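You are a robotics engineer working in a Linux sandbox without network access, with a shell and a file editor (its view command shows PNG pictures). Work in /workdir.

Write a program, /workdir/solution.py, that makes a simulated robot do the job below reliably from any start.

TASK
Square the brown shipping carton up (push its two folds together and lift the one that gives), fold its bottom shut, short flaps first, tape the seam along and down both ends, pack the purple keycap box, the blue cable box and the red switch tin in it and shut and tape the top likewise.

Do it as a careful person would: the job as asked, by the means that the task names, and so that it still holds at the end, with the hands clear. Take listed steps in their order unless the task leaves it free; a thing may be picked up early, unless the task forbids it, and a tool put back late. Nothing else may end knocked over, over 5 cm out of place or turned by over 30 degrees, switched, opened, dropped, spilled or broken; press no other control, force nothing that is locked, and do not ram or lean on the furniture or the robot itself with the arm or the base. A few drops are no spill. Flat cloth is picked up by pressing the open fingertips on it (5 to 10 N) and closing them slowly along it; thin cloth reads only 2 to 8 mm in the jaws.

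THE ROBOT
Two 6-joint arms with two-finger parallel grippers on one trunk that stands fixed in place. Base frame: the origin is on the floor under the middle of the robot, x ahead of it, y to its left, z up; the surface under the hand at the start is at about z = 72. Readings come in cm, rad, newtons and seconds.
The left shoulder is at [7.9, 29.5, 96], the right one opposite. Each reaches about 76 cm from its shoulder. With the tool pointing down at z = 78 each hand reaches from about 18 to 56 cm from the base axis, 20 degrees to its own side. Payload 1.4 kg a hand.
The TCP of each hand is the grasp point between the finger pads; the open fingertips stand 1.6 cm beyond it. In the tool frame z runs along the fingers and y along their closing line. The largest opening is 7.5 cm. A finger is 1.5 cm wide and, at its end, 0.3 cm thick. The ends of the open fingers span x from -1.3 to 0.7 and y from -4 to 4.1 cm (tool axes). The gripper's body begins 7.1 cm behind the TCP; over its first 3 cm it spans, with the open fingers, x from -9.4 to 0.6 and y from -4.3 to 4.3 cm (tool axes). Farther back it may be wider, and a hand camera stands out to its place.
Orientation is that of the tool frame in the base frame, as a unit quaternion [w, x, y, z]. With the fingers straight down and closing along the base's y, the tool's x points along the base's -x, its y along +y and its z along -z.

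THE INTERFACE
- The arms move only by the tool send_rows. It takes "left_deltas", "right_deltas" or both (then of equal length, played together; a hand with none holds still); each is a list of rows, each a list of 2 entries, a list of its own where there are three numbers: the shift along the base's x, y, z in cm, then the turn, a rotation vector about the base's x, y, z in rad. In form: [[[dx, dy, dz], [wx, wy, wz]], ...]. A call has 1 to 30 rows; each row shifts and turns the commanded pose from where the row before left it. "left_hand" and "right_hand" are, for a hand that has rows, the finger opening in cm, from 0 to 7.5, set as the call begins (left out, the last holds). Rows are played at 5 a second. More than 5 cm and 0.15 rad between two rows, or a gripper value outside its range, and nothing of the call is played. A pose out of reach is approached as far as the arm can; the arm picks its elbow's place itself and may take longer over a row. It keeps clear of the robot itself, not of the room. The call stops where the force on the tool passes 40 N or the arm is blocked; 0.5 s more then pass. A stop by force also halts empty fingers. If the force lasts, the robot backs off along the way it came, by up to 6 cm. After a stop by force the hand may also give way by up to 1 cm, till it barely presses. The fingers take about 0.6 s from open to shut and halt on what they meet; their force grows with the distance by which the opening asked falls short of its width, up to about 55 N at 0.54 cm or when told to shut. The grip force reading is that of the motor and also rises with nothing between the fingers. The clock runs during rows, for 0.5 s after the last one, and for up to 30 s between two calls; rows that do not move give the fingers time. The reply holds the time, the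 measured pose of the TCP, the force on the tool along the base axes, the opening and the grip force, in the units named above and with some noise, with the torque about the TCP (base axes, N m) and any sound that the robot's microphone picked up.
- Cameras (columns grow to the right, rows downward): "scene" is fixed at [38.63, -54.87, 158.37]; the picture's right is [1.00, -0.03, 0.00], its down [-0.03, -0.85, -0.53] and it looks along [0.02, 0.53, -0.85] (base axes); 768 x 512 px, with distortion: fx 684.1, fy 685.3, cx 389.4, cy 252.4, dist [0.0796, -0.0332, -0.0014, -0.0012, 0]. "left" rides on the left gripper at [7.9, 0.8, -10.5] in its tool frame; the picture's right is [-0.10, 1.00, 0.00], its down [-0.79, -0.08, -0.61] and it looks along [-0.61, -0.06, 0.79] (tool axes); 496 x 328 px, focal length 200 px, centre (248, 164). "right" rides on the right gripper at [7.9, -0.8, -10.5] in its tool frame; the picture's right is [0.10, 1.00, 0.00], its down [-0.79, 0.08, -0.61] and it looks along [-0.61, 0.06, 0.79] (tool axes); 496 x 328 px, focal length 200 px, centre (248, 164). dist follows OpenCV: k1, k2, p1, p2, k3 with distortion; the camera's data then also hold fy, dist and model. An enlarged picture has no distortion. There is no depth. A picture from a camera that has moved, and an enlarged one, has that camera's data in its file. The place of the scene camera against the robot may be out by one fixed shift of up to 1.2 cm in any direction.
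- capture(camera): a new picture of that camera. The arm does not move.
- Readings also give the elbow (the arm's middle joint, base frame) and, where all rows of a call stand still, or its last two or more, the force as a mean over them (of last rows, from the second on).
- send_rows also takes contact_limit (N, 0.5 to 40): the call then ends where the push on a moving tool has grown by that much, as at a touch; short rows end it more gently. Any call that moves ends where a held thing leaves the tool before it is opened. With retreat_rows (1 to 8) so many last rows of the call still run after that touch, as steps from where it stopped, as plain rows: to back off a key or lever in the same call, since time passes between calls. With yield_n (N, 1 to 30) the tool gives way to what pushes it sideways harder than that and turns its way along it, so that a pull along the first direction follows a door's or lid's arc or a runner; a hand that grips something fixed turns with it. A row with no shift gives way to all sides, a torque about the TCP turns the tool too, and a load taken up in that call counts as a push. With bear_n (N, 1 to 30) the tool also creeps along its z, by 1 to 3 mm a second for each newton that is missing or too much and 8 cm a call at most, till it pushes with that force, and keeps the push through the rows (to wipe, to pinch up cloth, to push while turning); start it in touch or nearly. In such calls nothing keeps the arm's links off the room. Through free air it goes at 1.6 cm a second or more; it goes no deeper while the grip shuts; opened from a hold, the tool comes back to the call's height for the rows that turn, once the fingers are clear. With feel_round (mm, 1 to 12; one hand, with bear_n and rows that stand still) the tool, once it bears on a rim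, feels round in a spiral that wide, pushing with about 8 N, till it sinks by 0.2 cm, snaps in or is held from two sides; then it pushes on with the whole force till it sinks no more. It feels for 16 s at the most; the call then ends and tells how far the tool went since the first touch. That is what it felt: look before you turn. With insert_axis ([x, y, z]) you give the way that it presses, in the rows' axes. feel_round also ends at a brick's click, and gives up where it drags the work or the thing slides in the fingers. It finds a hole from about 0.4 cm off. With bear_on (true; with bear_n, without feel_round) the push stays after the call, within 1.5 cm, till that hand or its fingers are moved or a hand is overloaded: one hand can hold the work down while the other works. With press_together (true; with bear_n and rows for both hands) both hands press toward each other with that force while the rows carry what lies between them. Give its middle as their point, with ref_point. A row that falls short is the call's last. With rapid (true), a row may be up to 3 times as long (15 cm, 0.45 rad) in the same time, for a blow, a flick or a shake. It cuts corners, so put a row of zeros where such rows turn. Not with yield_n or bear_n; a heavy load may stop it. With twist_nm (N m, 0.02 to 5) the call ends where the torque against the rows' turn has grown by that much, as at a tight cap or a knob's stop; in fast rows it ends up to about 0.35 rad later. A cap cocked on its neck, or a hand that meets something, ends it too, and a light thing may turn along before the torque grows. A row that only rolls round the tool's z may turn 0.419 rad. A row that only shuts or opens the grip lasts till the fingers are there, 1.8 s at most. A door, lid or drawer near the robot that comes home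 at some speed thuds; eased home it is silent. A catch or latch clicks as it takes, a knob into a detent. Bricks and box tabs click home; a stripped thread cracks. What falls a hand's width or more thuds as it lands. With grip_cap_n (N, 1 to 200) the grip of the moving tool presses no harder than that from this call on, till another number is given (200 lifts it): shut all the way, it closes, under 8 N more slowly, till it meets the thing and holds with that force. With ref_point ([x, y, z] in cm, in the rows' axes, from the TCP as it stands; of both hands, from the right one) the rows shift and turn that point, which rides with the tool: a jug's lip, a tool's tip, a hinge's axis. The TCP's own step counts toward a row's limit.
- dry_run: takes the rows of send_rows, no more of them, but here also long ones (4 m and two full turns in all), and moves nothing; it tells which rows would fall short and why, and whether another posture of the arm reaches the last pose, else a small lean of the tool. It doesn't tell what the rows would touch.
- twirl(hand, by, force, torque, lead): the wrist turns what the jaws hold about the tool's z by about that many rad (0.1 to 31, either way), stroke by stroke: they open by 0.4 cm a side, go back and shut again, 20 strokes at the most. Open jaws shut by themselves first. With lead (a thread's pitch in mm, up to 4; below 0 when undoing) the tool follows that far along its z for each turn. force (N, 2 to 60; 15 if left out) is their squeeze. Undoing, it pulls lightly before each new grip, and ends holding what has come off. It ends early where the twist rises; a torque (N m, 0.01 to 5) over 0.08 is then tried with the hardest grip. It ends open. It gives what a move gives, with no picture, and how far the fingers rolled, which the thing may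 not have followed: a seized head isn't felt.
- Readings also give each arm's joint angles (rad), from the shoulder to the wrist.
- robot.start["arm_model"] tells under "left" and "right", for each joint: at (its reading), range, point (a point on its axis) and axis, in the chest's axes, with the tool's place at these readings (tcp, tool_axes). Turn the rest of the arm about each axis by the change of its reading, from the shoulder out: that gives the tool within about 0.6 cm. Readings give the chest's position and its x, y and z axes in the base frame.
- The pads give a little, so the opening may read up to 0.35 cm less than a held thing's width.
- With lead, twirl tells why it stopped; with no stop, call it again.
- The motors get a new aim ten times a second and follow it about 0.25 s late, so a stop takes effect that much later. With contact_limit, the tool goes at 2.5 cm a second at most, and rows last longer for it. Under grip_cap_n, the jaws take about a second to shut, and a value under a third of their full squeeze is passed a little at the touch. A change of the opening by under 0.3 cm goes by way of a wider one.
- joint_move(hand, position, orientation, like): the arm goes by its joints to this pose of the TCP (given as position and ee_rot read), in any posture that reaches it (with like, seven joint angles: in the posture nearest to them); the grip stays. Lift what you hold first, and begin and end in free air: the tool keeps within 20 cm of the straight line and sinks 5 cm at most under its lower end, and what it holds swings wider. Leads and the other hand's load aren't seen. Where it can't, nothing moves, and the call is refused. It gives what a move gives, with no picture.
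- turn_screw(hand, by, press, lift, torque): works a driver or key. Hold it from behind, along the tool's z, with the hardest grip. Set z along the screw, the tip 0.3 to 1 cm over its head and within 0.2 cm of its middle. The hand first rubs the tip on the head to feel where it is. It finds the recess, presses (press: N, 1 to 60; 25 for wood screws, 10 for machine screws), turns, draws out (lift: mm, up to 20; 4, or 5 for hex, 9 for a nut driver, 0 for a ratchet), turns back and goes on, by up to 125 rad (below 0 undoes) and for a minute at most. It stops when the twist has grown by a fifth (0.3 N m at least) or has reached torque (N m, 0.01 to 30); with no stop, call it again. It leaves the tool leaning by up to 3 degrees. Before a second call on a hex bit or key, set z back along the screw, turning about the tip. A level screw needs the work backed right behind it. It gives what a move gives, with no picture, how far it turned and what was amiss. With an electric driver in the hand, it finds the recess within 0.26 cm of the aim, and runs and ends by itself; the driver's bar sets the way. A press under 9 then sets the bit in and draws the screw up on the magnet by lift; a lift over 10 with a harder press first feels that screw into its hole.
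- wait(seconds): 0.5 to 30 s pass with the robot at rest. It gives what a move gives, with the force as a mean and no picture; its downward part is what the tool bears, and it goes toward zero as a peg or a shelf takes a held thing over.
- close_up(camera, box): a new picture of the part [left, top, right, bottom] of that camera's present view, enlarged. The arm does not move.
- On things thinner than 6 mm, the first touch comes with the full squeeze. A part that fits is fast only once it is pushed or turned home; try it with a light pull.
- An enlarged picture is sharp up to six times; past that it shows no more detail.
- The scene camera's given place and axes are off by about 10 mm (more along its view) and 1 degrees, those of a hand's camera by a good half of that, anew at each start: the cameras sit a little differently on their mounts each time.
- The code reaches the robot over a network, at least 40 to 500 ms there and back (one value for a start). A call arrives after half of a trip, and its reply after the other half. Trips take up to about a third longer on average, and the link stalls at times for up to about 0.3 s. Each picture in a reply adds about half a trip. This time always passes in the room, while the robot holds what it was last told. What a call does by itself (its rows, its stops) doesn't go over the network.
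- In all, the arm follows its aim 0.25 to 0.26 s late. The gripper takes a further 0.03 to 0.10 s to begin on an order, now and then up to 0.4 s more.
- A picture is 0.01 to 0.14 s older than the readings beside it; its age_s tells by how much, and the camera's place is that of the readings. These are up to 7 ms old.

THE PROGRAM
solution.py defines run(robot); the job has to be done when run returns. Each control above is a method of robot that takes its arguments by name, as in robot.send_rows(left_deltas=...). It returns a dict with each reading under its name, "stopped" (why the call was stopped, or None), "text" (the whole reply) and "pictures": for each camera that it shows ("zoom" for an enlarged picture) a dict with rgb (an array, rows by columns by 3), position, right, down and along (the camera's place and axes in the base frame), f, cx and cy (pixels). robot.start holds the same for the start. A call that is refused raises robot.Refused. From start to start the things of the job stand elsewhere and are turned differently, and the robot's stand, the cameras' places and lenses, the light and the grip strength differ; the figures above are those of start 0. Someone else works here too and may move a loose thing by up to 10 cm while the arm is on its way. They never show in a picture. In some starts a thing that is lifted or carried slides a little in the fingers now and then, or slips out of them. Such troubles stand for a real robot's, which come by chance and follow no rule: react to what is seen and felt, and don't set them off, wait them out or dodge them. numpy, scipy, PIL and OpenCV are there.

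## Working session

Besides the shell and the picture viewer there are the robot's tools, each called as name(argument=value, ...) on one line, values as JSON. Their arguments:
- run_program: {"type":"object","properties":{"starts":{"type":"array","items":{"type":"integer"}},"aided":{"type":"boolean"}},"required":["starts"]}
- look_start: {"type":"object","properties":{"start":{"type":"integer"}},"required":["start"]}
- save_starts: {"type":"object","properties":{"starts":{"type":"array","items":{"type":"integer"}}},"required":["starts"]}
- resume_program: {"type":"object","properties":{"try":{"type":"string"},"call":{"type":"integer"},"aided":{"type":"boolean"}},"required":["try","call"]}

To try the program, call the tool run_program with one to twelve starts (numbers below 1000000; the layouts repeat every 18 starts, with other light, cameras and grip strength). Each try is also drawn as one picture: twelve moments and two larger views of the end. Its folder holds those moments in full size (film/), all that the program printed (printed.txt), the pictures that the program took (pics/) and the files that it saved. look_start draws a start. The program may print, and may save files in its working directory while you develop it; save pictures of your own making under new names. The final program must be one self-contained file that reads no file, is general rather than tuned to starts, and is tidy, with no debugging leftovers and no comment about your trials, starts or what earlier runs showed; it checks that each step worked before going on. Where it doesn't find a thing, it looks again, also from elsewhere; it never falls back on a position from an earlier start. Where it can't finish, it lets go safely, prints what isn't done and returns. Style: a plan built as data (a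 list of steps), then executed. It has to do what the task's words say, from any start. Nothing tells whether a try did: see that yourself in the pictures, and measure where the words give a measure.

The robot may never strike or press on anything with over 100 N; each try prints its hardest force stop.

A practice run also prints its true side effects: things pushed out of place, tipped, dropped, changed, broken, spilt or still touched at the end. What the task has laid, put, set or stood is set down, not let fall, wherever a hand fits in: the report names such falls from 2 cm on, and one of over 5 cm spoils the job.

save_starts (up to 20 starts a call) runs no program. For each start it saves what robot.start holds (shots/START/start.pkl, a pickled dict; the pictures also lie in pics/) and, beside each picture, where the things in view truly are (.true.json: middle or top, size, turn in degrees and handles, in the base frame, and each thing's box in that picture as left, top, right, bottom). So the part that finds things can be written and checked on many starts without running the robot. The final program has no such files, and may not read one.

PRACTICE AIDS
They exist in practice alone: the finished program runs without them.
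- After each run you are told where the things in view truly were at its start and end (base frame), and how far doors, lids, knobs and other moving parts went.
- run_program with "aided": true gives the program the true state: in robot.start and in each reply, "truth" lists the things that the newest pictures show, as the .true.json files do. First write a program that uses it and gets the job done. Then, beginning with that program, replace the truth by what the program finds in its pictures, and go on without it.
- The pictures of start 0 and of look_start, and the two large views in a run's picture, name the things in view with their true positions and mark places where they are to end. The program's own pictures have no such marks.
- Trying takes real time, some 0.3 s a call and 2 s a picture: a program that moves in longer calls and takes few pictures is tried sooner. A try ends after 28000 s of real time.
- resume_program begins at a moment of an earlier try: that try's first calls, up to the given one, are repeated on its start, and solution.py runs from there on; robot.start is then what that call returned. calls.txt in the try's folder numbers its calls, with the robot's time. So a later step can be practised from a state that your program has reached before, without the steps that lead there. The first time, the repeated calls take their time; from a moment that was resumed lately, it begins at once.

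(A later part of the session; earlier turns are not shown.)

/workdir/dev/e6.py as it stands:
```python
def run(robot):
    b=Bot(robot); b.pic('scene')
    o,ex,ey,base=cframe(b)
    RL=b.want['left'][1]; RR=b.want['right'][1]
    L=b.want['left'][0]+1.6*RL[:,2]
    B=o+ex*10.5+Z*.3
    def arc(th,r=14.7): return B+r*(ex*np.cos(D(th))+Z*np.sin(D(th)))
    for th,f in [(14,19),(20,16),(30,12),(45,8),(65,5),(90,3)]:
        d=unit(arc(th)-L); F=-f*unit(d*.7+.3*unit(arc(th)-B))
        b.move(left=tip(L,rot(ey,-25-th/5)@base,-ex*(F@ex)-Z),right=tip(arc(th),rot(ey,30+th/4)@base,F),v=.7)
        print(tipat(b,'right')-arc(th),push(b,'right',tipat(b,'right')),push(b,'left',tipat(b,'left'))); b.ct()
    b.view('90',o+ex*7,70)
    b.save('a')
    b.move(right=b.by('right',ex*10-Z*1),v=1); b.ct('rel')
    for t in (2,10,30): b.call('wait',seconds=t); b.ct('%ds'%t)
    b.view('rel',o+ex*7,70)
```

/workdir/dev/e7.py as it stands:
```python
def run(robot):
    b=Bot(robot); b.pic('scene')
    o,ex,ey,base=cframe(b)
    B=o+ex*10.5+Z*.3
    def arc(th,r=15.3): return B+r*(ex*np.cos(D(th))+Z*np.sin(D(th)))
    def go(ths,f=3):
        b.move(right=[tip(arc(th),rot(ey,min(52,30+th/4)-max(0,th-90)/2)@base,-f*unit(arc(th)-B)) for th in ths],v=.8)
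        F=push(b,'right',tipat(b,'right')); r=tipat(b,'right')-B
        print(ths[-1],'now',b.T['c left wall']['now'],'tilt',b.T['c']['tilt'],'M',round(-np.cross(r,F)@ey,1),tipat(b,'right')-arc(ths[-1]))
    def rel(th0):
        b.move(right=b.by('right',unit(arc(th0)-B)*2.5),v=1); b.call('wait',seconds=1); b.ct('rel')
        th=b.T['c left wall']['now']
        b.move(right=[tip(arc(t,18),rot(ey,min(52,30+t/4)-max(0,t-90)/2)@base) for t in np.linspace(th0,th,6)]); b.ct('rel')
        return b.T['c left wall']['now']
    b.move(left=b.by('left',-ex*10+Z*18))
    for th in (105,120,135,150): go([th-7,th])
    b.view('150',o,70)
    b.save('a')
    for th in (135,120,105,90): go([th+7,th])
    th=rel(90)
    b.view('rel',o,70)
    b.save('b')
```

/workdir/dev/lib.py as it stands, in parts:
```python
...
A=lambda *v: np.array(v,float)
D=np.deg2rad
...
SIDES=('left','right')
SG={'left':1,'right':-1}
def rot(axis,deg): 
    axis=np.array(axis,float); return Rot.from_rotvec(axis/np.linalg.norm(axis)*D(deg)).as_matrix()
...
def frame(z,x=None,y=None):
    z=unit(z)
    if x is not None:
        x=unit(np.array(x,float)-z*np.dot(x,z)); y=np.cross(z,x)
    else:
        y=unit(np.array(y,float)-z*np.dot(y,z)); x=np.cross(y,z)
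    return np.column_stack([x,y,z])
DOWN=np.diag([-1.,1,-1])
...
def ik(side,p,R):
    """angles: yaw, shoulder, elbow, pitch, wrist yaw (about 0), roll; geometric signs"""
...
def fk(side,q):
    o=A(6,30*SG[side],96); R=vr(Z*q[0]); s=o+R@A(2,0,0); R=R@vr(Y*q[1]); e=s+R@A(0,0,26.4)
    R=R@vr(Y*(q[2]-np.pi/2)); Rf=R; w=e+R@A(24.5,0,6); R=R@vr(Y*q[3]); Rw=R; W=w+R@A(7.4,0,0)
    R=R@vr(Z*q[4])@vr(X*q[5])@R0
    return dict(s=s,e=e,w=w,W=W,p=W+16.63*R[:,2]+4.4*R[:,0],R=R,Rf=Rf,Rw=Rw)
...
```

View /workdir/tmp/s.png

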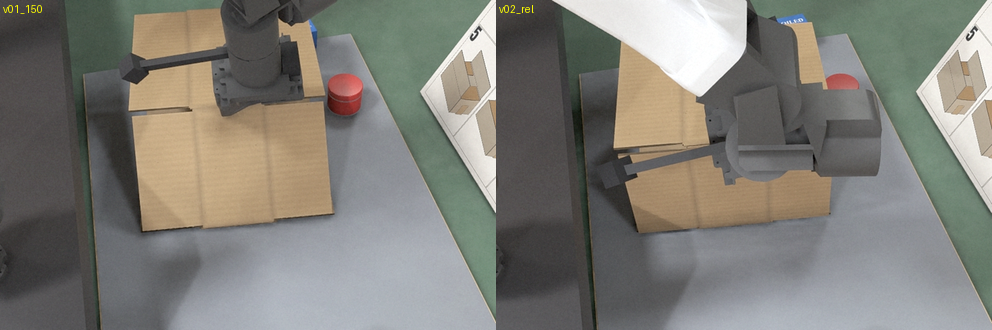

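```bash
cd /workdir/dev
cat >> lib.py <<'E'
def hand_balls(gap):
    pts=[]
    for x,z,t in [(.5,1.4,.3),(-.5,1.4,.3),(.5,-.5,.6),(-2.3,-.5,.6),(.5,-2.3,.9),(-4,-2.3,.9),(.5,-4.2,1.7),(-3,-4.2,1.7),(-5.8,-4.2,1.7),(.5,-6.3,2.6),(-3,-6.3,2.6),(-6.3,-6.3,2.6),(-9.6,-6.1,2.6)]:
        for sg in(1,-1): pts+=[(x,sg*(gap/2+t-.2),z,.2),(x,sg*(gap/2+.2),z,.2)]
    pts+=[(x,y,-8.1,1.1) for x in(-.5,-3.2,-6,-8.7) for y in(-3.5,0,3.5)]
    pts+=[(-4.5,0,z,2.9) for z in(-11,-14)]+[(x,0,-12.5,.7) for x in(0,3,6)]+[(8.9,0,-12.3,2)]
    return np.array(pts)
def balls(h,p,R,gap=0):
    q,m=ik(h,p,R); f=fk(h,q); H=hand_balls(gap)
    arm=[(*f['W'],3.8),(*(f['W']+f['Rw']@A(-1,0,6.5)),4),(*f['w'],4.5)]+[(*(f['w']-f['Rf']@X*d),3.5) for d in(5,10,15,20)]
    return np.vstack([np.c_[H[:,:3]@R.T+p,H[:,3]],arm]),m
def boxd(B,c,R,half):
    d=np.abs((B[:,:3]-c)@R)-half
    return np.linalg.norm(np.maximum(d,0),axis=1)+np.minimum(d.max(1),0)-B[:,3]
def chestd(B): return boxd(B,A(4,0,88),np.eye(3),A(12,42.5,2)).min()
def paird(B,C): return (np.linalg.norm(B[:,None,:3]-C[None,:,:3],axis=2)-B[:,None,3]-C[None,:,3]).min()
E
cat > t.py <<'E'
from lib import *
for xc in (38,44,50):
  for yc in (-20,-8,2):
    for h in SIDES:
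      out=[]
      for cam in (1,-1):
        for t in (45,60,72):
          if cam==-1 and t==45: continue
          n=-Y*SG[h]; ok=[]
          for a in range(-120,95,5):
            z=-Z*np.cos(D(t))+n*np.sin(D(t)); R=rot(Y,a)@frame(z,x=cam*Z)
            good=True
            for zc in (80.7,85.3):
              p=A(xc,yc,zc)-n*10.9-1.6*R[:,2]
              B,m=balls(h,p,R,7.5)
              good&= m>0.05 and chestd(B)>1.5 and (B[:,2]-B[:,3]).min()>73.5
            if good: ok.append(a)
          out.append('c%d t%d %s'%(cam,t,(min(ok),max(ok),len(ok)) if ok else None))
      print(xc,yc,h[0],' | '.join(out))
E
python3 t.py
```

```text
38 -20 l c1 t45 (-65, -55, 3) | c1 t60 None | c1 t72 (85, 85, 1) | c-1 t60 (-60, 80, 29) | c-1 t72 (-55, 90, 30)
38 -20 r c1 t45 (-80, 20, 21) | c1 t60 (-30, 10, 9) | c1 t72 None | c-1 t60 None | c-1 t72 None
38 -8 l c1 t45 (-55, 50, 15) | c1 t60 (-30, -25, 2) | c1 t72 None | c-1 t60 (-50, 55, 22) | c-1 t72 (-45, 75, 25)
38 -8 r c1 t45 (-65, 35, 21) | c1 t60 (-30, 30, 13) | c1 t72 (0, 0, 1) | c-1 t60 (-55, 30, 18) | c-1 t72 (5, 25, 5)
38 2 l c1 t45 (-60, 40, 21) | c1 t60 (-30, 30, 13) | c1 t72 (0, 0, 1) | c-1 t60 (-50, 40, 19) | c-1 t72 (-55, 45, 21)
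38 2 r c1 t45 (-55, 45, 21) | c1 t60 (-30, 30, 13) | c1 t72 (0, 0, 1) | c-1 t60 (-50, 45, 20) | c-1 t72 (-50, 55, 22)
44 -20 l c1 t45 (-75, -50, 6) | c1 t60 None | c1 t72 (-85, 90, 3) | c-1 t60 (-70, 50, 25) | c-1 t72 (-70, 90, 33)
44 -20 r c1 t45 (-80, 10, 19) | c1 t60 (-80, 0, 8) | c1 t72 None | c-1 t60 None | c-1 t72 None
44 -8 l c1 t45 (-65, 40, 22) | c1 t60 (-30, -5, 6) | c1 t72 None | c-1 t60 (-60, 45, 22) | c-1 t72 (-60, 65, 26)
44 -8 r c1 t45 (-70, 25, 20) | c1 t60 (-80, 25, 13) | c1 t72 (-85, 0, 2) | c-1 t60 (-65, 20, 18) | c-1 t72 (-75, 15, 9)
44 2 l c1 t45 (-65, 30, 20) | c1 t60 (-30, 30, 13) | c1 t72 (0, 0, 1) | c-1 t60 (-60, 30, 19) | c-1 t72 (-65, 35, 21)
44 2 r c1 t45 (-65, 35, 21) | c1 t60 (-30, 30, 13) | c1 t72 (0, 0, 1) | c-1 t60 (-60, 35, 20) | c-1 t72 (-60, 45, 22)
50 -20 l c1 t45 (-85, -45, 9) | c1 t60 (-95, -80, 4) | c1 t72 (-110, 90, 8) | c-1 t60 (-80, 20, 21) | c-1 t72 (-85, 85, 35)
50 -20 r c1 t45 (-85, 0, 18) | c1 t60 (-80, -15, 5) | c1 t72 None | c-1 t60 (-85, -85, 1) | c-1 t72 None
50 -8 l c1 t45 (-75, 25, 21) | c1 t60 (-80, 30, 14) | c1 t72 (-90, -85, 2) | c-1 t60 (-70, 25, 20) | c-1 t72 (-70, 45, 24)
50 -8 r c1 t45 (-75, 15, 19) | c1 t60 (-85, 15, 12) | c1 t72 (-90, 0, 3) | c-1 t60 (-75, 10, 18) | c-1 t72 (-80, 5, 18)
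50 2 l c1 t45 (-75, 20, 20) | c1 t60 (-80, 25, 13) | c1 t72 (-90, 0, 3) | c-1 t60 (-70, 20, 19) | c-1 t72 (-75, 25, 21)
50 2 r c1 t45 (-75, 25, 21) | c1 t60 (-80, 30, 14) | c1 t72 (-90, 0, 3) | c-1 t60 (-70, 25, 20) | c-1 t72 (-70, 30, 21)
```

```bash
cd /workdir && ls -la . dev runs && cat dev/lib.py
```

```text
.:
total 56
drwxr-xr-x  8 agent agent  4096 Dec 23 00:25 .
drwxr-xr-x 22 root  root   4096 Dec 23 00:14 ..
drwxr-xr-x  2 agent agent  4096 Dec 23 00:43 dev
drwxr-xr-x  2 agent agent  4096 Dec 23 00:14 pics
drwxr-xr-x 14 agent agent  4096 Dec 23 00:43 runs
drwxr-xr-x 20 agent agent  4096 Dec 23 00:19 shots
-rw-r--r--  1 agent agent 20386 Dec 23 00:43 solution.py
drwxr-xr-x  3 agent agent  4096 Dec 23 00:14 start0
drwxr-xr-x  2 agent agent  4096 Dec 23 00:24 tmp

dev:
total 68
drwxr-xr-x 2 agent agent  4096 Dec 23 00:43 .
drwxr-xr-x 8 agent agent  4096 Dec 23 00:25 ..
-rw-r--r-- 1 agent agent  1622 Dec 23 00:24 camu.py
-rw-r--r-- 1 agent agent  1359 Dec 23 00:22 e1.py
-rw-r--r-- 1 agent agent  1419 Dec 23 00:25 e2.py
-rw-r--r-- 1 agent agent  1342 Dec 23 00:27 e3.py
-rw-r--r-- 1 agent agent  1377 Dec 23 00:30 e4.py
-rw-r--r-- 1 agent agent  1414 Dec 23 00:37 e5.py
-rw-r--r-- 1 agent agent   793 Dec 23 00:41 e6.py
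-rw-r--r-- 1 agent agent  1061 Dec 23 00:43 e7.py
-rw-r--r-- 1 agent agent   759 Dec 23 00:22 kin0.py
-rw-r--r-- 1 agent agent 11741 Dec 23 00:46 lib.py
-rwxr-xr-x 1 agent agent   274 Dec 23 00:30 mk.sh
-rw-r--r-- 1 agent agent   931 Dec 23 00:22 sheet.py
-rw-r--r-- 1 agent agent   705 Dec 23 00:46 t.py

runs:
total 56
drwxr-xr-x 14 agent agent 4096 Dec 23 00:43 .
drwxr-xr-x  8 agent agent 4096 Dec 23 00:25 ..
drwxr-xr-x  3 agent agent 4096 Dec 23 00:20 002_start1
drwxr-xr-x  4 agent agent 4096 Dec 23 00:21 003_start1
drwxr-xr-x  4 agent agent 4096 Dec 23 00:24 004_start1
drwxr-xr-x  4 agent agent 4096 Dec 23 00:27 005_start1
drwxr-xr-x  4 agent agent 4096 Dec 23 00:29 006_start1
drwxr-xr-x  4 agent agent 4096 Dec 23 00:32 007_start1
drwxr-xr-x  4 agent agent 4096 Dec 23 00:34 008_start1
drwxr-xr-x  4 agent agent 4096 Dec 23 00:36 009_start1
drwxr-xr-x  4 agent agent 4096 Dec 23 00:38 010_start14
drwxr-xr-x  4 agent agent 4096 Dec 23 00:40 011_start14
drwxr-xr-x  4 agent agent 4096 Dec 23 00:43 012_start14
drwxr-xr-x  4 agent agent 4096 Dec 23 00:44 013_start14
import numpy as np, cv2, pickle, json
from PIL import Image
from scipy.spatial.transform import Rotation as Rot
np.set_printoptions(precision=2,suppress=True,linewidth=170)
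A=lambda *v: np.array(v,float)
D=np.deg2rad
X,Y,Z=np.eye(3)
SIDES=('left','right')
SG={'left':1,'right':-1}
def rot(axis,deg): 
    axis=np.array(axis,float); return Rot.from_rotvec(axis/np.linalg.norm(axis)*D(deg)).as_matrix()
def rv(R): return Rot.from_matrix(R).as_rotvec()
def vr(v): return Rot.from_rotvec(v).as_matrix()
def quat(q): return Rot.from_quat([q[1],q[2],q[3],q[0]]).as_matrix()
def unit(v): v=np.array(v,float); return v/np.linalg.norm(v)
def frame(z,x=None,y=None):
    z=unit(z)
    if x is not None:
        x=unit(np.array(x,float)-z*np.dot(x,z)); y=np.cross(z,x)
    else:
        y=unit(np.array(y,float)-z*np.dot(y,z)); x=np.cross(y,z)
    return np.column_stack([x,y,z])
DOWN=np.diag([-1.,1,-1])
R0=np.array([[0,0,1.],[0,1,0],[-1,0,0]])
LO=A(-2.583,-1.536,0.035,-1.536,-1.536,-2.059); HI=A(2.583,2.059,3.054,1.536,1.536,2.059)
def ik(side,p,R):
    """angles: yaw, shoulder, elbow, pitch, wrist yaw (about 0), roll; geometric signs"""
    W=p-16.63*R[:,2]-4.4*R[:,0]-A(6,30*SG[side],96)
    q1=np.arctan2(W[1],W[0]); r=np.hypot(W[0],W[1])
    M=rot(Z,-np.rad2deg(q1))@R@R0.T
    psi=np.arcsin(np.clip(M[1,0],-1,1)); th=np.arctan2(-M[2,0],M[0,0]); phi=np.arctan2(-M[1,2],M[1,1])
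    if th<-2: th+=2*np.pi
    a=r-2-7.4*np.cos(th); b=W[2]+7.4*np.sin(th)
    L1=26.4;L2=np.hypot(24.5,6);d=np.hypot(a,b)
    c=(d*d-L1*L1-L2*L2)/(2*L1*L2)
    e=np.arccos(np.clip(c,-1,1))
    q2=np.arctan2(a,b)-np.arctan2(L2*np.sin(e),L1+L2*np.cos(e))
    q4=e+np.arctan2(6,24.5)
    q=A(q1,q2,q4,th+np.pi/2-q2-q4,psi,phi)
    margin=min((q-LO).min(),(HI-q).min(),(L1+L2-d)/10)
    return q,margin
def fk(side,q):
    o=A(6,30*SG[side],96); R=vr(Z*q[0]); s=o+R@A(2,0,0); R=R@vr(Y*q[1]); e=s+R@A(0,0,26.4)
    R=R@vr(Y*(q[2]-np.pi/2)); Rf=R; w=e+R@A(24.5,0,6); R=R@vr(Y*q[3]); Rw=R; W=w+R@A(7.4,0,0)
    R=R@vr(Z*q[4])@vr(X*q[5])@R0
    return dict(s=s,e=e,w=w,W=W,p=W+16.63*R[:,2]+4.4*R[:,0],R=R,Rf=Rf,Rw=Rw)
def lerp(a,b,t):
    return a[0]+(b[0]-a[0])*t, vr(rv(b[1]@a[1].T)*t)@a[1]
KP=A(80,80,80,10,10,10)
def tip(p,R,F=(0,0,0)):
    return (p-1.6*R[:,2],R,np.r_[F,np.cross(R[:,2]*0.016,F)])
class Bot:
    def __init__(s,robot):
        s.robot=robot; s.r=robot.start; s.n=0; s.T={}; s.note(s.r)
        s.cmd={};s.want={};s.q={};s.slip={};s.bias={};s.F={};s.k=0;s.warned=-1;s.mem={}
        s.load={h:None for h in SIDES}; s.band={h:A(7,21,17,13,9,11)/1000 for h in SIDES}
        s.scene=None
        if 'left_position' in s.r:
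            for h in SIDES: s.sync(h)
        if 'scene' in s.r.get('pictures',{}): s.scene={k:v for k,v in s.r['pictures']['scene'].items() if k!='rgb'}
        if 'BLOB' in globals(): s.restore(BLOB)
    KEYS='cmd want q slip bias F load band n T scene mem'.split()
    def note(s,r):
        if 'left_position' in r: s.r=r
        if 'truth' in r:
            s.fresh=set()
            for t in r['truth']:
                n=t['name'].replace('brown shipping carton','c'); s.T[n]=t; s.fresh.add(n)
        return r
    def call(s,name,**k):
        s.n+=1
        return s.note(getattr(s.robot,name)(**k))
    def pose(s,h):
        if h+'_position' not in s.r: s.call('wait',seconds=0.5)
        return np.array(s.r[h+'_position']),quat(s.r[h+'_ee_rot'])
    def force(s,h): return np.array(s.r[h+'_wrist_force'])
    def aim(s,h,pose,F):
        """commanded pose that puts the tool at pose while it pushes with wrench F"""
        q,m=ik(h,*pose)
        if m<-0.01 and s.warned!=s.n: s.warned=s.n; print('  !IK',h,pose[0],q,round(m,2))
        q=np.clip(q,LO,HI)
        s.slip[h]=np.clip(s.slip[h]+(q-s.q[h])/0.004,-1,1); s.q[h]=q; s.want[h]=pose; s.F[h]=F
        W=np.array(F,float)
        if s.load[h] is not None:
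            w,c=s.load[h]; W=W+np.r_[Z*w,np.cross(pose[1]@c/100,Z*w)]
        f=fk(h,np.clip(q+s.slip[h]*s.band[h]+s.bias[h]+jac(h,q).T@W/KP,LO+.003,HI-.003))
        return f['p'],f['R']
    def play(s,paths,grip=None,**opt):
        rows={h:[] for h in paths}; cur=dict(s.cmd); ends=[]
        for i in range(len(next(iter(paths.values())))):
            n=max(max(np.linalg.norm(paths[h][i][0]-cur[h][0])/4.8,np.linalg.norm(rv(paths[h][i][1]@cur[h][1].T))/0.145) for h in paths)
            n=int(n)+1
            for j in range(n):
                for h in paths: rows[h].append([list(map(float,(paths[h][i][0]-cur[h][0])/n)),list(map(float,rv(paths[h][i][1]@cur[h][1].T)/n))])
            for h in paths: cur[h]=paths[h][i]
        for i in range(0,len(next(iter(rows.values()))),30):
            k=dict(opt)
            for h in paths:
                k[h+'_deltas']=rows[h][i:i+30]
                if grip and h in grip and i==0: k[h+'_hand']=grip[h]
            r=s.call('send_rows',**k)
            extra=[l for l in r['text'].split('\n') if not l.startswith(('clock','left_','right_','chest','left joints allow','right joints allow'))]
            if extra: print('  [%d]'%s.n,' | '.join(extra)[:400])
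            if ('out of reach' in r['text'] or r['stopped']) and not s.mem.get('go_on'):
                s.st('STOP'); s.ct(); s.pic('scene','stop'); raise RuntimeError('stop')
            if r['stopped']:
                for h in paths: s.sync(h)
                return r
        s.cmd=cur
        return r
    def sync(s,h):
        s.cmd[h]=s.want[h]=s.pose(h); s.q[h]=ik(h,*s.cmd[h])[0]; s.slip[h]=np.zeros(6); s.bias[h]=np.zeros(6); s.F[h]=np.zeros(6)
    def move(s,left=None,right=None,v=3,w=0.11,grip=None,hold=1,**opt):
        """each: (p,R[,F]) or a list of them (way points, in step for both hands)"""
        g={h:(x if isinstance(x,list) else [x]) for h,x in zip(SIDES,(left,right)) if x is not None}
        for h in (grip or {}): g.setdefault(h,[(*s.want[h],s.F[h])])
        paths={h:[] for h in g}
        for i in range(max(len(x) for x in g.values())):
            nx={h:x[min(i,len(x)-1)] for h,x in g.items()}
            nx={h:(np.array(x[0],float),x[1],np.r_[x[2],np.zeros(6)][:6] if len(x)>2 else np.zeros(6)) for h,x in nx.items()}
            n=max(max(np.linalg.norm(nx[h][0]-s.want[h][0])/v,np.linalg.norm(rv(nx[h][1]@s.want[h][1].T))/w,np.linalg.norm(nx[h][2]-s.F[h])/2.5) for h in g)
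            n=max(1,int(np.ceil(n-1e-6)))
            for h in g:
                a=s.want[h]; F=s.F[h]
                paths[h]+=[s.aim(h,lerp(a,nx[h],(j+1)/n),F+(nx[h][2]-F)*(j+1)/n) for j in range(n)]
        for h in g: paths[h]+=[paths[h][-1]]*hold
        return s.play(paths,grip,**opt)
    def settle(s,*hs,n=2,tol=0.15):
        for i in range(n):
            todo=[h for h in hs if np.linalg.norm(s.pose(h)[0]-s.want[h][0])>tol or np.linalg.norm(rv(s.pose(h)[1]@s.want[h][1].T))>0.012]
            if not todo: return
            for h in todo:
                e=s.q[h]-ik(h,*s.pose(h))[0]; big=np.abs(e)>A(2,2,2,4,4,4)/1000
                s.slip[h]=np.where(big,np.sign(e),s.slip[h]); s.bias[h]=s.bias[h]+np.where(big,e,0)*0.8
            s.play({h:[s.aim(h,s.want[h],s.F[h])]*2 for h in todo})
    def by(s,h,d,R=None,F=None):
        return s.want[h][0]+np.array(d,float),(s.want[h][1] if R is None else R@s.want[h][1]),(np.zeros(6) if F is None else F)
    def grip(s,hold=4,opt={},**g): return s.move(grip=g,hold=hold,**opt)
    def save(s,tag):
        pickle.dump({k:getattr(s,k) for k in s.KEYS},open('state_%s.pkl'%tag,'wb')); print('SAVED',tag,'at call',s.n)
    def restore(s,blob):
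        import base64
        T=s.T; s.__dict__.update(pickle.loads(base64.b64decode(blob))); s.T.update(T); s.call('wait',seconds=0.5)
    def pic(s,cam,name=None,box=None):
        r=s.call('capture',camera=cam) if box is None else s.call('close_up',camera=cam,box=[int(b) for b in box])
        p=r['pictures'][cam if box is None else 'zoom']
        if name:
            s.k+=1; Image.fromarray(p['rgb']).save('v%02d_%s.png'%(s.k,name))
            pickle.dump(dict(pic=p,r={k:v for k,v in s.r.items() if k!='pictures'},T=s.T),open('v%02d_%s.pkl'%(s.k,name),'wb'))
        return p
    def view(s,name,at,size=50):
        c=s.scene; d=np.array(at)-c['position']; z=d@c['along']
        u=c['cx']+c['f']*(d@c['right'])/z; v=c['cy']+c['f']*(d@c['down'])/z; h=min(c['f']*size/z/2,383)
        u=np.clip(u,h,768-h); v=np.clip(v,h*2/3,512-h*2/3)
        return s.pic('scene',name,[u-h,v-h*2/3,u+h,v+h*2/3])
    def st(s,tag='',hs=SIDES):
        for h in ([hs] if isinstance(hs,str) else hs):
            p,R=s.pose(h)
            print('#%d'%s.n,tag,h[0].upper(),p,'err',p-s.want[h][0],np.rad2deg(rv(R@s.want[h][1].T)).round(0),'F',s.force(h),'gap',s.r[h+'_finger_gap'],s.r[h+'_grasp_force'])
    def ct(s,tag=''):
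        T=s.T; o=[]
        f=lambda n:'' if n in s.fresh else '?'
        if 'c' in T: o.append('c%s %s yaw %s tilt %s'%(f('c'),T['c']['centre'],T['c']['yaw'],T['c']['tilt']))
        g=lambda n:('%d%s'%(T[n]['now'],f(n)) if n in T else '-')
        o.append('walls '+' '.join(g('c %s wall'%w) for w in('left','right','back')))
        for e in('bottom','top'): o.append(e[0]+':LRFB '+' '.join(g('c %s %s flap'%(w,e)) for w in('left','right','front','back')))
        print('#%d'%s.n,tag,' | '.join(o))
def jac(side,q,p=None):
    f=fk(side,q); p=f['p'] if p is None else p
    y=vr(Z*q[0])@Y
    ax=[Z,y,y,y,f['Rw']@Z,f['R'][:,2]]; pt=[A(6,30*SG[side],96),f['s'],f['e'],f['w'],f['W'],f['W']]
    return np.array([np.r_[np.cross(a,(p-o)/100),a] for a,o in zip(ax,pt)]).T
def jst(b,h,tag=''):
    p,R=b.pose(h); q=ik(h,p,R)[0]; qc=ik(h,*b.cmd[h])[0]
    tau=-jac(h,q).T@np.r_[b.force(h),b.r[h+'_ft_torque']]
    print('#%d'%b.n,tag,h[0],'e',p-b.cmd[h][0],'dq(mrad)',((qc-q)*1000).round(0),'tau',tau,'F',b.force(h))
def cframe(b):
    c=b.T['c inside']; Rz=rot(Z,c['yaw']); return A(*c['top'][:2],72.9)+4.2*Rz[:,1],Rz[:,0],Rz[:,1],rot(Z,c['yaw']+90)@DOWN
def hview(b,h,name,at,size):
    p,R=b.pose(h); sg=SG[h]; d=R.T@(np.array(at)-p)-A(7.9,.8*sg,-10.5)
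    z=d@A(-.61,-.06*sg,.79); u=248+200*d@A(-.1*sg,1,0)/z; v=164+200*d@A(-.79,-.08*sg,-.61)/z; r=min(100*size/z,240)
    u=np.clip(u,r,496-r); v=np.clip(v,r*.66,328-r*.66)
    return b.pic(h,name,[u-r,v-r*.66,u+r,v+r*.66])
def felt(b,h):
    """force that the tool puts on the world, from joint lag (friction band removed)"""
    q=ik(h,*b.pose(h))[0]; qc=ik(h,*b.cmd[h])[0]
    tau=(qc-q-b.slip[h]*b.band[h]*0.5)*KP
    return q,tau
def push(b,h,at):
    q,tau=felt(b,h); w=1/(b.band[h]*KP)
    if b.load[h] is not None:
        m,c=b.load[h]; tau=tau-jac(h,q).T@np.r_[Z*m,np.cross(b.pose(h)[1]@c/100,Z*m)]
    return np.linalg.lstsq(jac(h,q,at)[:3].T*w[:,None],tau*w,rcond=None)[0]
def tipat(b,h): p,R=b.pose(h); return p+1.6*R[:,2]
def hand_balls(gap):
    pts=[]
    for x,z,t in [(.5,1.4,.3),(-.5,1.4,.3),(.5,-.5,.6),(-2.3,-.5,.6),(.5,-2.3,.9),(-4,-2.3,.9),(.5,-4.2,1.7),(-3,-4.2,1.7),(-5.8,-4.2,1.7),(.5,-6.3,2.6),(-3,-6.3,2.6),(-6.3,-6.3,2.6),(-9.6,-6.1,2.6)]:
        for sg in(1,-1): pts+=[(x,sg*(gap/2+t-.2),z,.2),(x,sg*(gap/2+.2),z,.2)]
    pts+=[(x,y,-8.1,1.1) for x in(-.5,-3.2,-6,-8.7) for y in(-3.5,0,3.5)]
    pts+=[(-4.5,0,z,2.9) for z in(-11,-14)]+[(x,0,-12.5,.7) for x in(0,3,6)]+[(8.9,0,-12.3,2)]
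    return np.array(pts)
def balls(h,p,R,gap=0):
    q,m=ik(h,p,R); f=fk(h,q); H=hand_balls(gap)
    arm=[(*f['W'],3.8),(*(f['W']+f['Rw']@A(-1,0,6.5)),4),(*f['w'],4.5)]+[(*(f['w']-f['Rf']@X*d),3.5) for d in(5,10,15,20)]
    return np.vstack([np.c_[H[:,:3]@R.T+p,H[:,3]],arm]),m
def boxd(B,c,R,half):
    d=np.abs((B[:,:3]-c)@R)-half
    return np.linalg.norm(np.maximum(d,0),axis=1)+np.minimum(d.max(1),0)-B[:,3]
def chestd(B): return boxd(B,A(4,0,88),np.eye(3),A(12,42.5,2)).min()
def paird(B,C): return (np.linalg.norm(B[:,None,:3]-C[None,:,:3],axis=2)-B[:,None,3]-C[None,:,3]).min()
```

```bash
cd /workdir/dev && cat mk.sh e5.py e6.py e7.py sheet.py camu.py
```

```text
#!/bin/bash
# mk.sh [-r RUNNO TAG] files...
cd /workdir/dev
if [ "$1" == "-r" ]; then f=$(ls /workdir/runs/$(printf %03d $2)_*/state_$3.pkl); shift 3; (cat lib.py; echo "BLOB='$(base64 -w0 $f)'"; cat "$@") > ../solution.py
else cat lib.py "$@" > ../solution.py; fi
date +%T
def run(robot):
    b=Bot(robot)
    b.move(left=(A(36,5,95),DOWN)); b.pic('left'); b.pic('right'); b.pic('scene')
    o,ex,ey,base=cframe(b)
    RL=rot(ey,-25)@base; RR=rot(ey,5)@base
    L=o-ex*10.5; Rr=o+ex*25.6
    b.move(right=tip(Rr+ex*1.5+Z*6,RR),left=tip(L-ex*7+Z*6,RL),grip=dict(left=0,right=0)); b.settle('left','right')
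    o,ex,ey,base=cframe(b)
    L=o-ex*10.5; Rr=o+ex*25.5
    RR=rot(ey,30)@base
    b.move(left=[tip(L-ex*1.5+Z*3,RL),tip(L-ex*1.5-Z*0.2,RL)],right=[tip(Rr+ex*1.5+Z*2,RR),tip(Rr+ex*1.5-Z*.2,RR)],v=1); b.st('side')
    zl=(b.pose('left')[0]+1.6*RL[:,2])[2]; zr=(b.pose('right')[0]+1.6*RR[:,2])[2]; print(zl,zr)
    L[2]=zl+0.1
    b.save('a')
    for hz in [0.6,0.9]:
        Rr[2]=zr+hz
        b.move(left=tip(L-ex*1,RL),right=tip(Rr+ex*1,RR),v=.5); b.st('up')
        b.move(left=tip(L+ex*.3,RL),right=tip(Rr-ex*.5,RR),v=.5); b.st('touch'); b.ct()
        b.move(left=tip(L+ex*.3,RL,ex*5),right=tip(Rr-ex*.5,RR,-ex*5),v=.5)
        hview(b,'left','L',L,7); hview(b,'right','R',Rr,7)
        for f in [10,20,30]:
            b.move(left=tip(L+ex*.3,RL,ex*f-Z*2),right=tip(Rr-ex*.5+Z*1.5,RR,-ex*f+Z),v=.5); b.st('push'); b.ct()
            if b.T['c left wall']['now']>5 or b.T['c right wall']['now']>5: break
        else:
            b.move(left=tip(L+ex*.3,RL,ex*5),right=tip(Rr-ex*.5,RR,-ex*5),v=.5)
            continue
        break
    b.view('rel',o+ex*7,70)
    b.save('b')
def run(robot):
    b=Bot(robot); b.pic('scene')
    o,ex,ey,base=cframe(b)
    RL=b.want['left'][1]; RR=b.want['right'][1]
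    L=b.want['left'][0]+1.6*RL[:,2]
    B=o+ex*10.5+Z*.3
    def arc(th,r=14.7): return B+r*(ex*np.cos(D(th))+Z*np.sin(D(th)))
    for th,f in [(14,19),(20,16),(30,12),(45,8),(65,5),(90,3)]:
        d=unit(arc(th)-L); F=-f*unit(d*.7+.3*unit(arc(th)-B))
        b.move(left=tip(L,rot(ey,-25-th/5)@base,-ex*(F@ex)-Z),right=tip(arc(th),rot(ey,30+th/4)@base,F),v=.7)
        print(tipat(b,'right')-arc(th),push(b,'right',tipat(b,'right')),push(b,'left',tipat(b,'left'))); b.ct()
    b.view('90',o+ex*7,70)
    b.save('a')
    b.move(right=b.by('right',ex*10-Z*1),v=1); b.ct('rel')
    for t in (2,10,30): b.call('wait',seconds=t); b.ct('%ds'%t)
    b.view('rel',o+ex*7,70)
def run(robot):
    b=Bot(robot); b.pic('scene')
    o,ex,ey,base=cframe(b)
    B=o+ex*10.5+Z*.3
    def arc(th,r=15.3): return B+r*(ex*np.cos(D(th))+Z*np.sin(D(th)))
    def go(ths,f=3):
        b.move(right=[tip(arc(th),rot(ey,min(52,30+th/4)-max(0,th-90)/2)@base,-f*unit(arc(th)-B)) for th in ths],v=.8)
        F=push(b,'right',tipat(b,'right')); r=tipat(b,'right')-B
        print(ths[-1],'now',b.T['c left wall']['now'],'tilt',b.T['c']['tilt'],'M',round(-np.cross(r,F)@ey,1),tipat(b,'right')-arc(ths[-1]))
    def rel(th0):
        b.move(right=b.by('right',unit(arc(th0)-B)*2.5),v=1); b.call('wait',seconds=1); b.ct('rel')
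        th=b.T['c left wall']['now']
        b.move(right=[tip(arc(t,18),rot(ey,min(52,30+t/4)-max(0,t-90)/2)@base) for t in np.linspace(th0,th,6)]); b.ct('rel')
        return b.T['c left wall']['now']
    b.move(left=b.by('left',-ex*10+Z*18))
    for th in (105,120,135,150): go([th-7,th])
    b.view('150',o,70)
    b.save('a')
    for th in (135,120,105,90): go([th+7,th])
    th=rel(90)
    b.view('rel',o,70)
    b.save('b')
import sys,glob,os,numpy as np
from PIL import Image,ImageDraw
# usage: sheet.py [rundir|last] [cols] [width] [pattern]
d=sys.argv[1] if len(sys.argv)>1 else 'last'
if d=='last': d=sorted(glob.glob('/workdir/runs/*'),key=lambda x:int(os.path.basename(x).split('_')[0]))[-1]
elif not os.path.isdir(d): d=glob.glob('/workdir/runs/%03d_*'%int(d))[0]
cols=int(sys.argv[2]) if len(sys.argv)>2 else 3
w=int(sys.argv[3]) if len(sys.argv)>3 else 512
pats=sys.argv[4:] or ['v*.png']
fs=[f for p in pats for f in sorted(glob.glob(d+'/'+p))]
h=w*2//3; rows=(len(fs)+cols-1)//cols
m=Image.new('RGB',(cols*w,rows*h))
for i,f in enumerate(fs):
    im=Image.open(f).convert('RGB').resize((w,h),Image.LANCZOS)
    a=np.asarray(im)/255.; im=Image.fromarray((a**0.8*255).astype('uint8'))
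    ImageDraw.Draw(im).text((3,3),os.path.basename(f)[:-4],fill=(255,255,0))
    m.paste(im,(i%cols*w,i//cols*h))
m.save('/workdir/tmp/s.png'); print(d,len(fs))
import numpy as np, json, cv2, pickle
from PIL import Image
def load(path):
    if path.endswith('.pkl'): return pickle.load(open(path,'rb'))['pic']
    c=json.load(open(path[:-4]+'.json')); c={k:(np.array(v) if isinstance(v,list) else v) for k,v in c.items()}
    c['rgb']=np.asarray(Image.open(path).convert('RGB')); return c
def proj(c,P):
    d=np.asarray(P,float)-c['position']; z=d@c['along']; x=d@c['right']/z; y=d@c['down']/z
    if c.get('dist') is not None:
        k1,k2,p1,p2,k3=c['dist']; r=x*x+y*y; s=1+k1*r+k2*r*r+k3*r**3
        x,y=x*s+2*p1*x*y+p2*(r+2*x*x), y*s+p1*(r+2*y*y)+2*p2*x*y
    return np.stack([c['cx']+c['f']*x,c['cy']+c.get('fy',c['f'])*y],-1)
def ray(c,u,v):
    x=(u-c['cx'])/c['f']; y=(v-c['cy'])/c.get('fy',c['f'])
    if c.get('dist') is not None:
        x,y=cv2.undistortPoints(np.array([[[x,y]]],float),np.eye(3),np.array(c['dist'],float))[0,0]
    return c['along']+x*c['right']+y*c['down']
def hit(c,u,v,z):
    d=ray(c,u,v); return c['position']+d*(z-c['position'][2])/d[2]
def ortho(c,o,ex,ey,w,h,res):
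    xs=(np.arange(int(w*res))/res-w/2); ys=-(np.arange(int(h*res))/res-h/2)
    P=np.array(o)+xs[None,:,None]*np.array(ex)+ys[:,None,None]*np.array(ey)
    uv=proj(c,P).astype('float32')
    return cv2.remap(c['rgb'],uv[...,0],uv[...,1],cv2.INTER_CUBIC)
def grid(im,res,step=1):
    im=im.copy(); h,w=im.shape[:2]; o=im.copy()
    for i in range(-40,41,step):
        col=(255,255,0) if i%5==0 else (255,255,255)
        cv2.line(o,(int(w/2+i*res),0),(int(w/2+i*res),h),col,1); cv2.line(o,(0,int(h/2+i*res)),(w,int(h/2+i*res)),col,1)
    return cv2.addWeighted(im,0.7,o,0.3,0)
```

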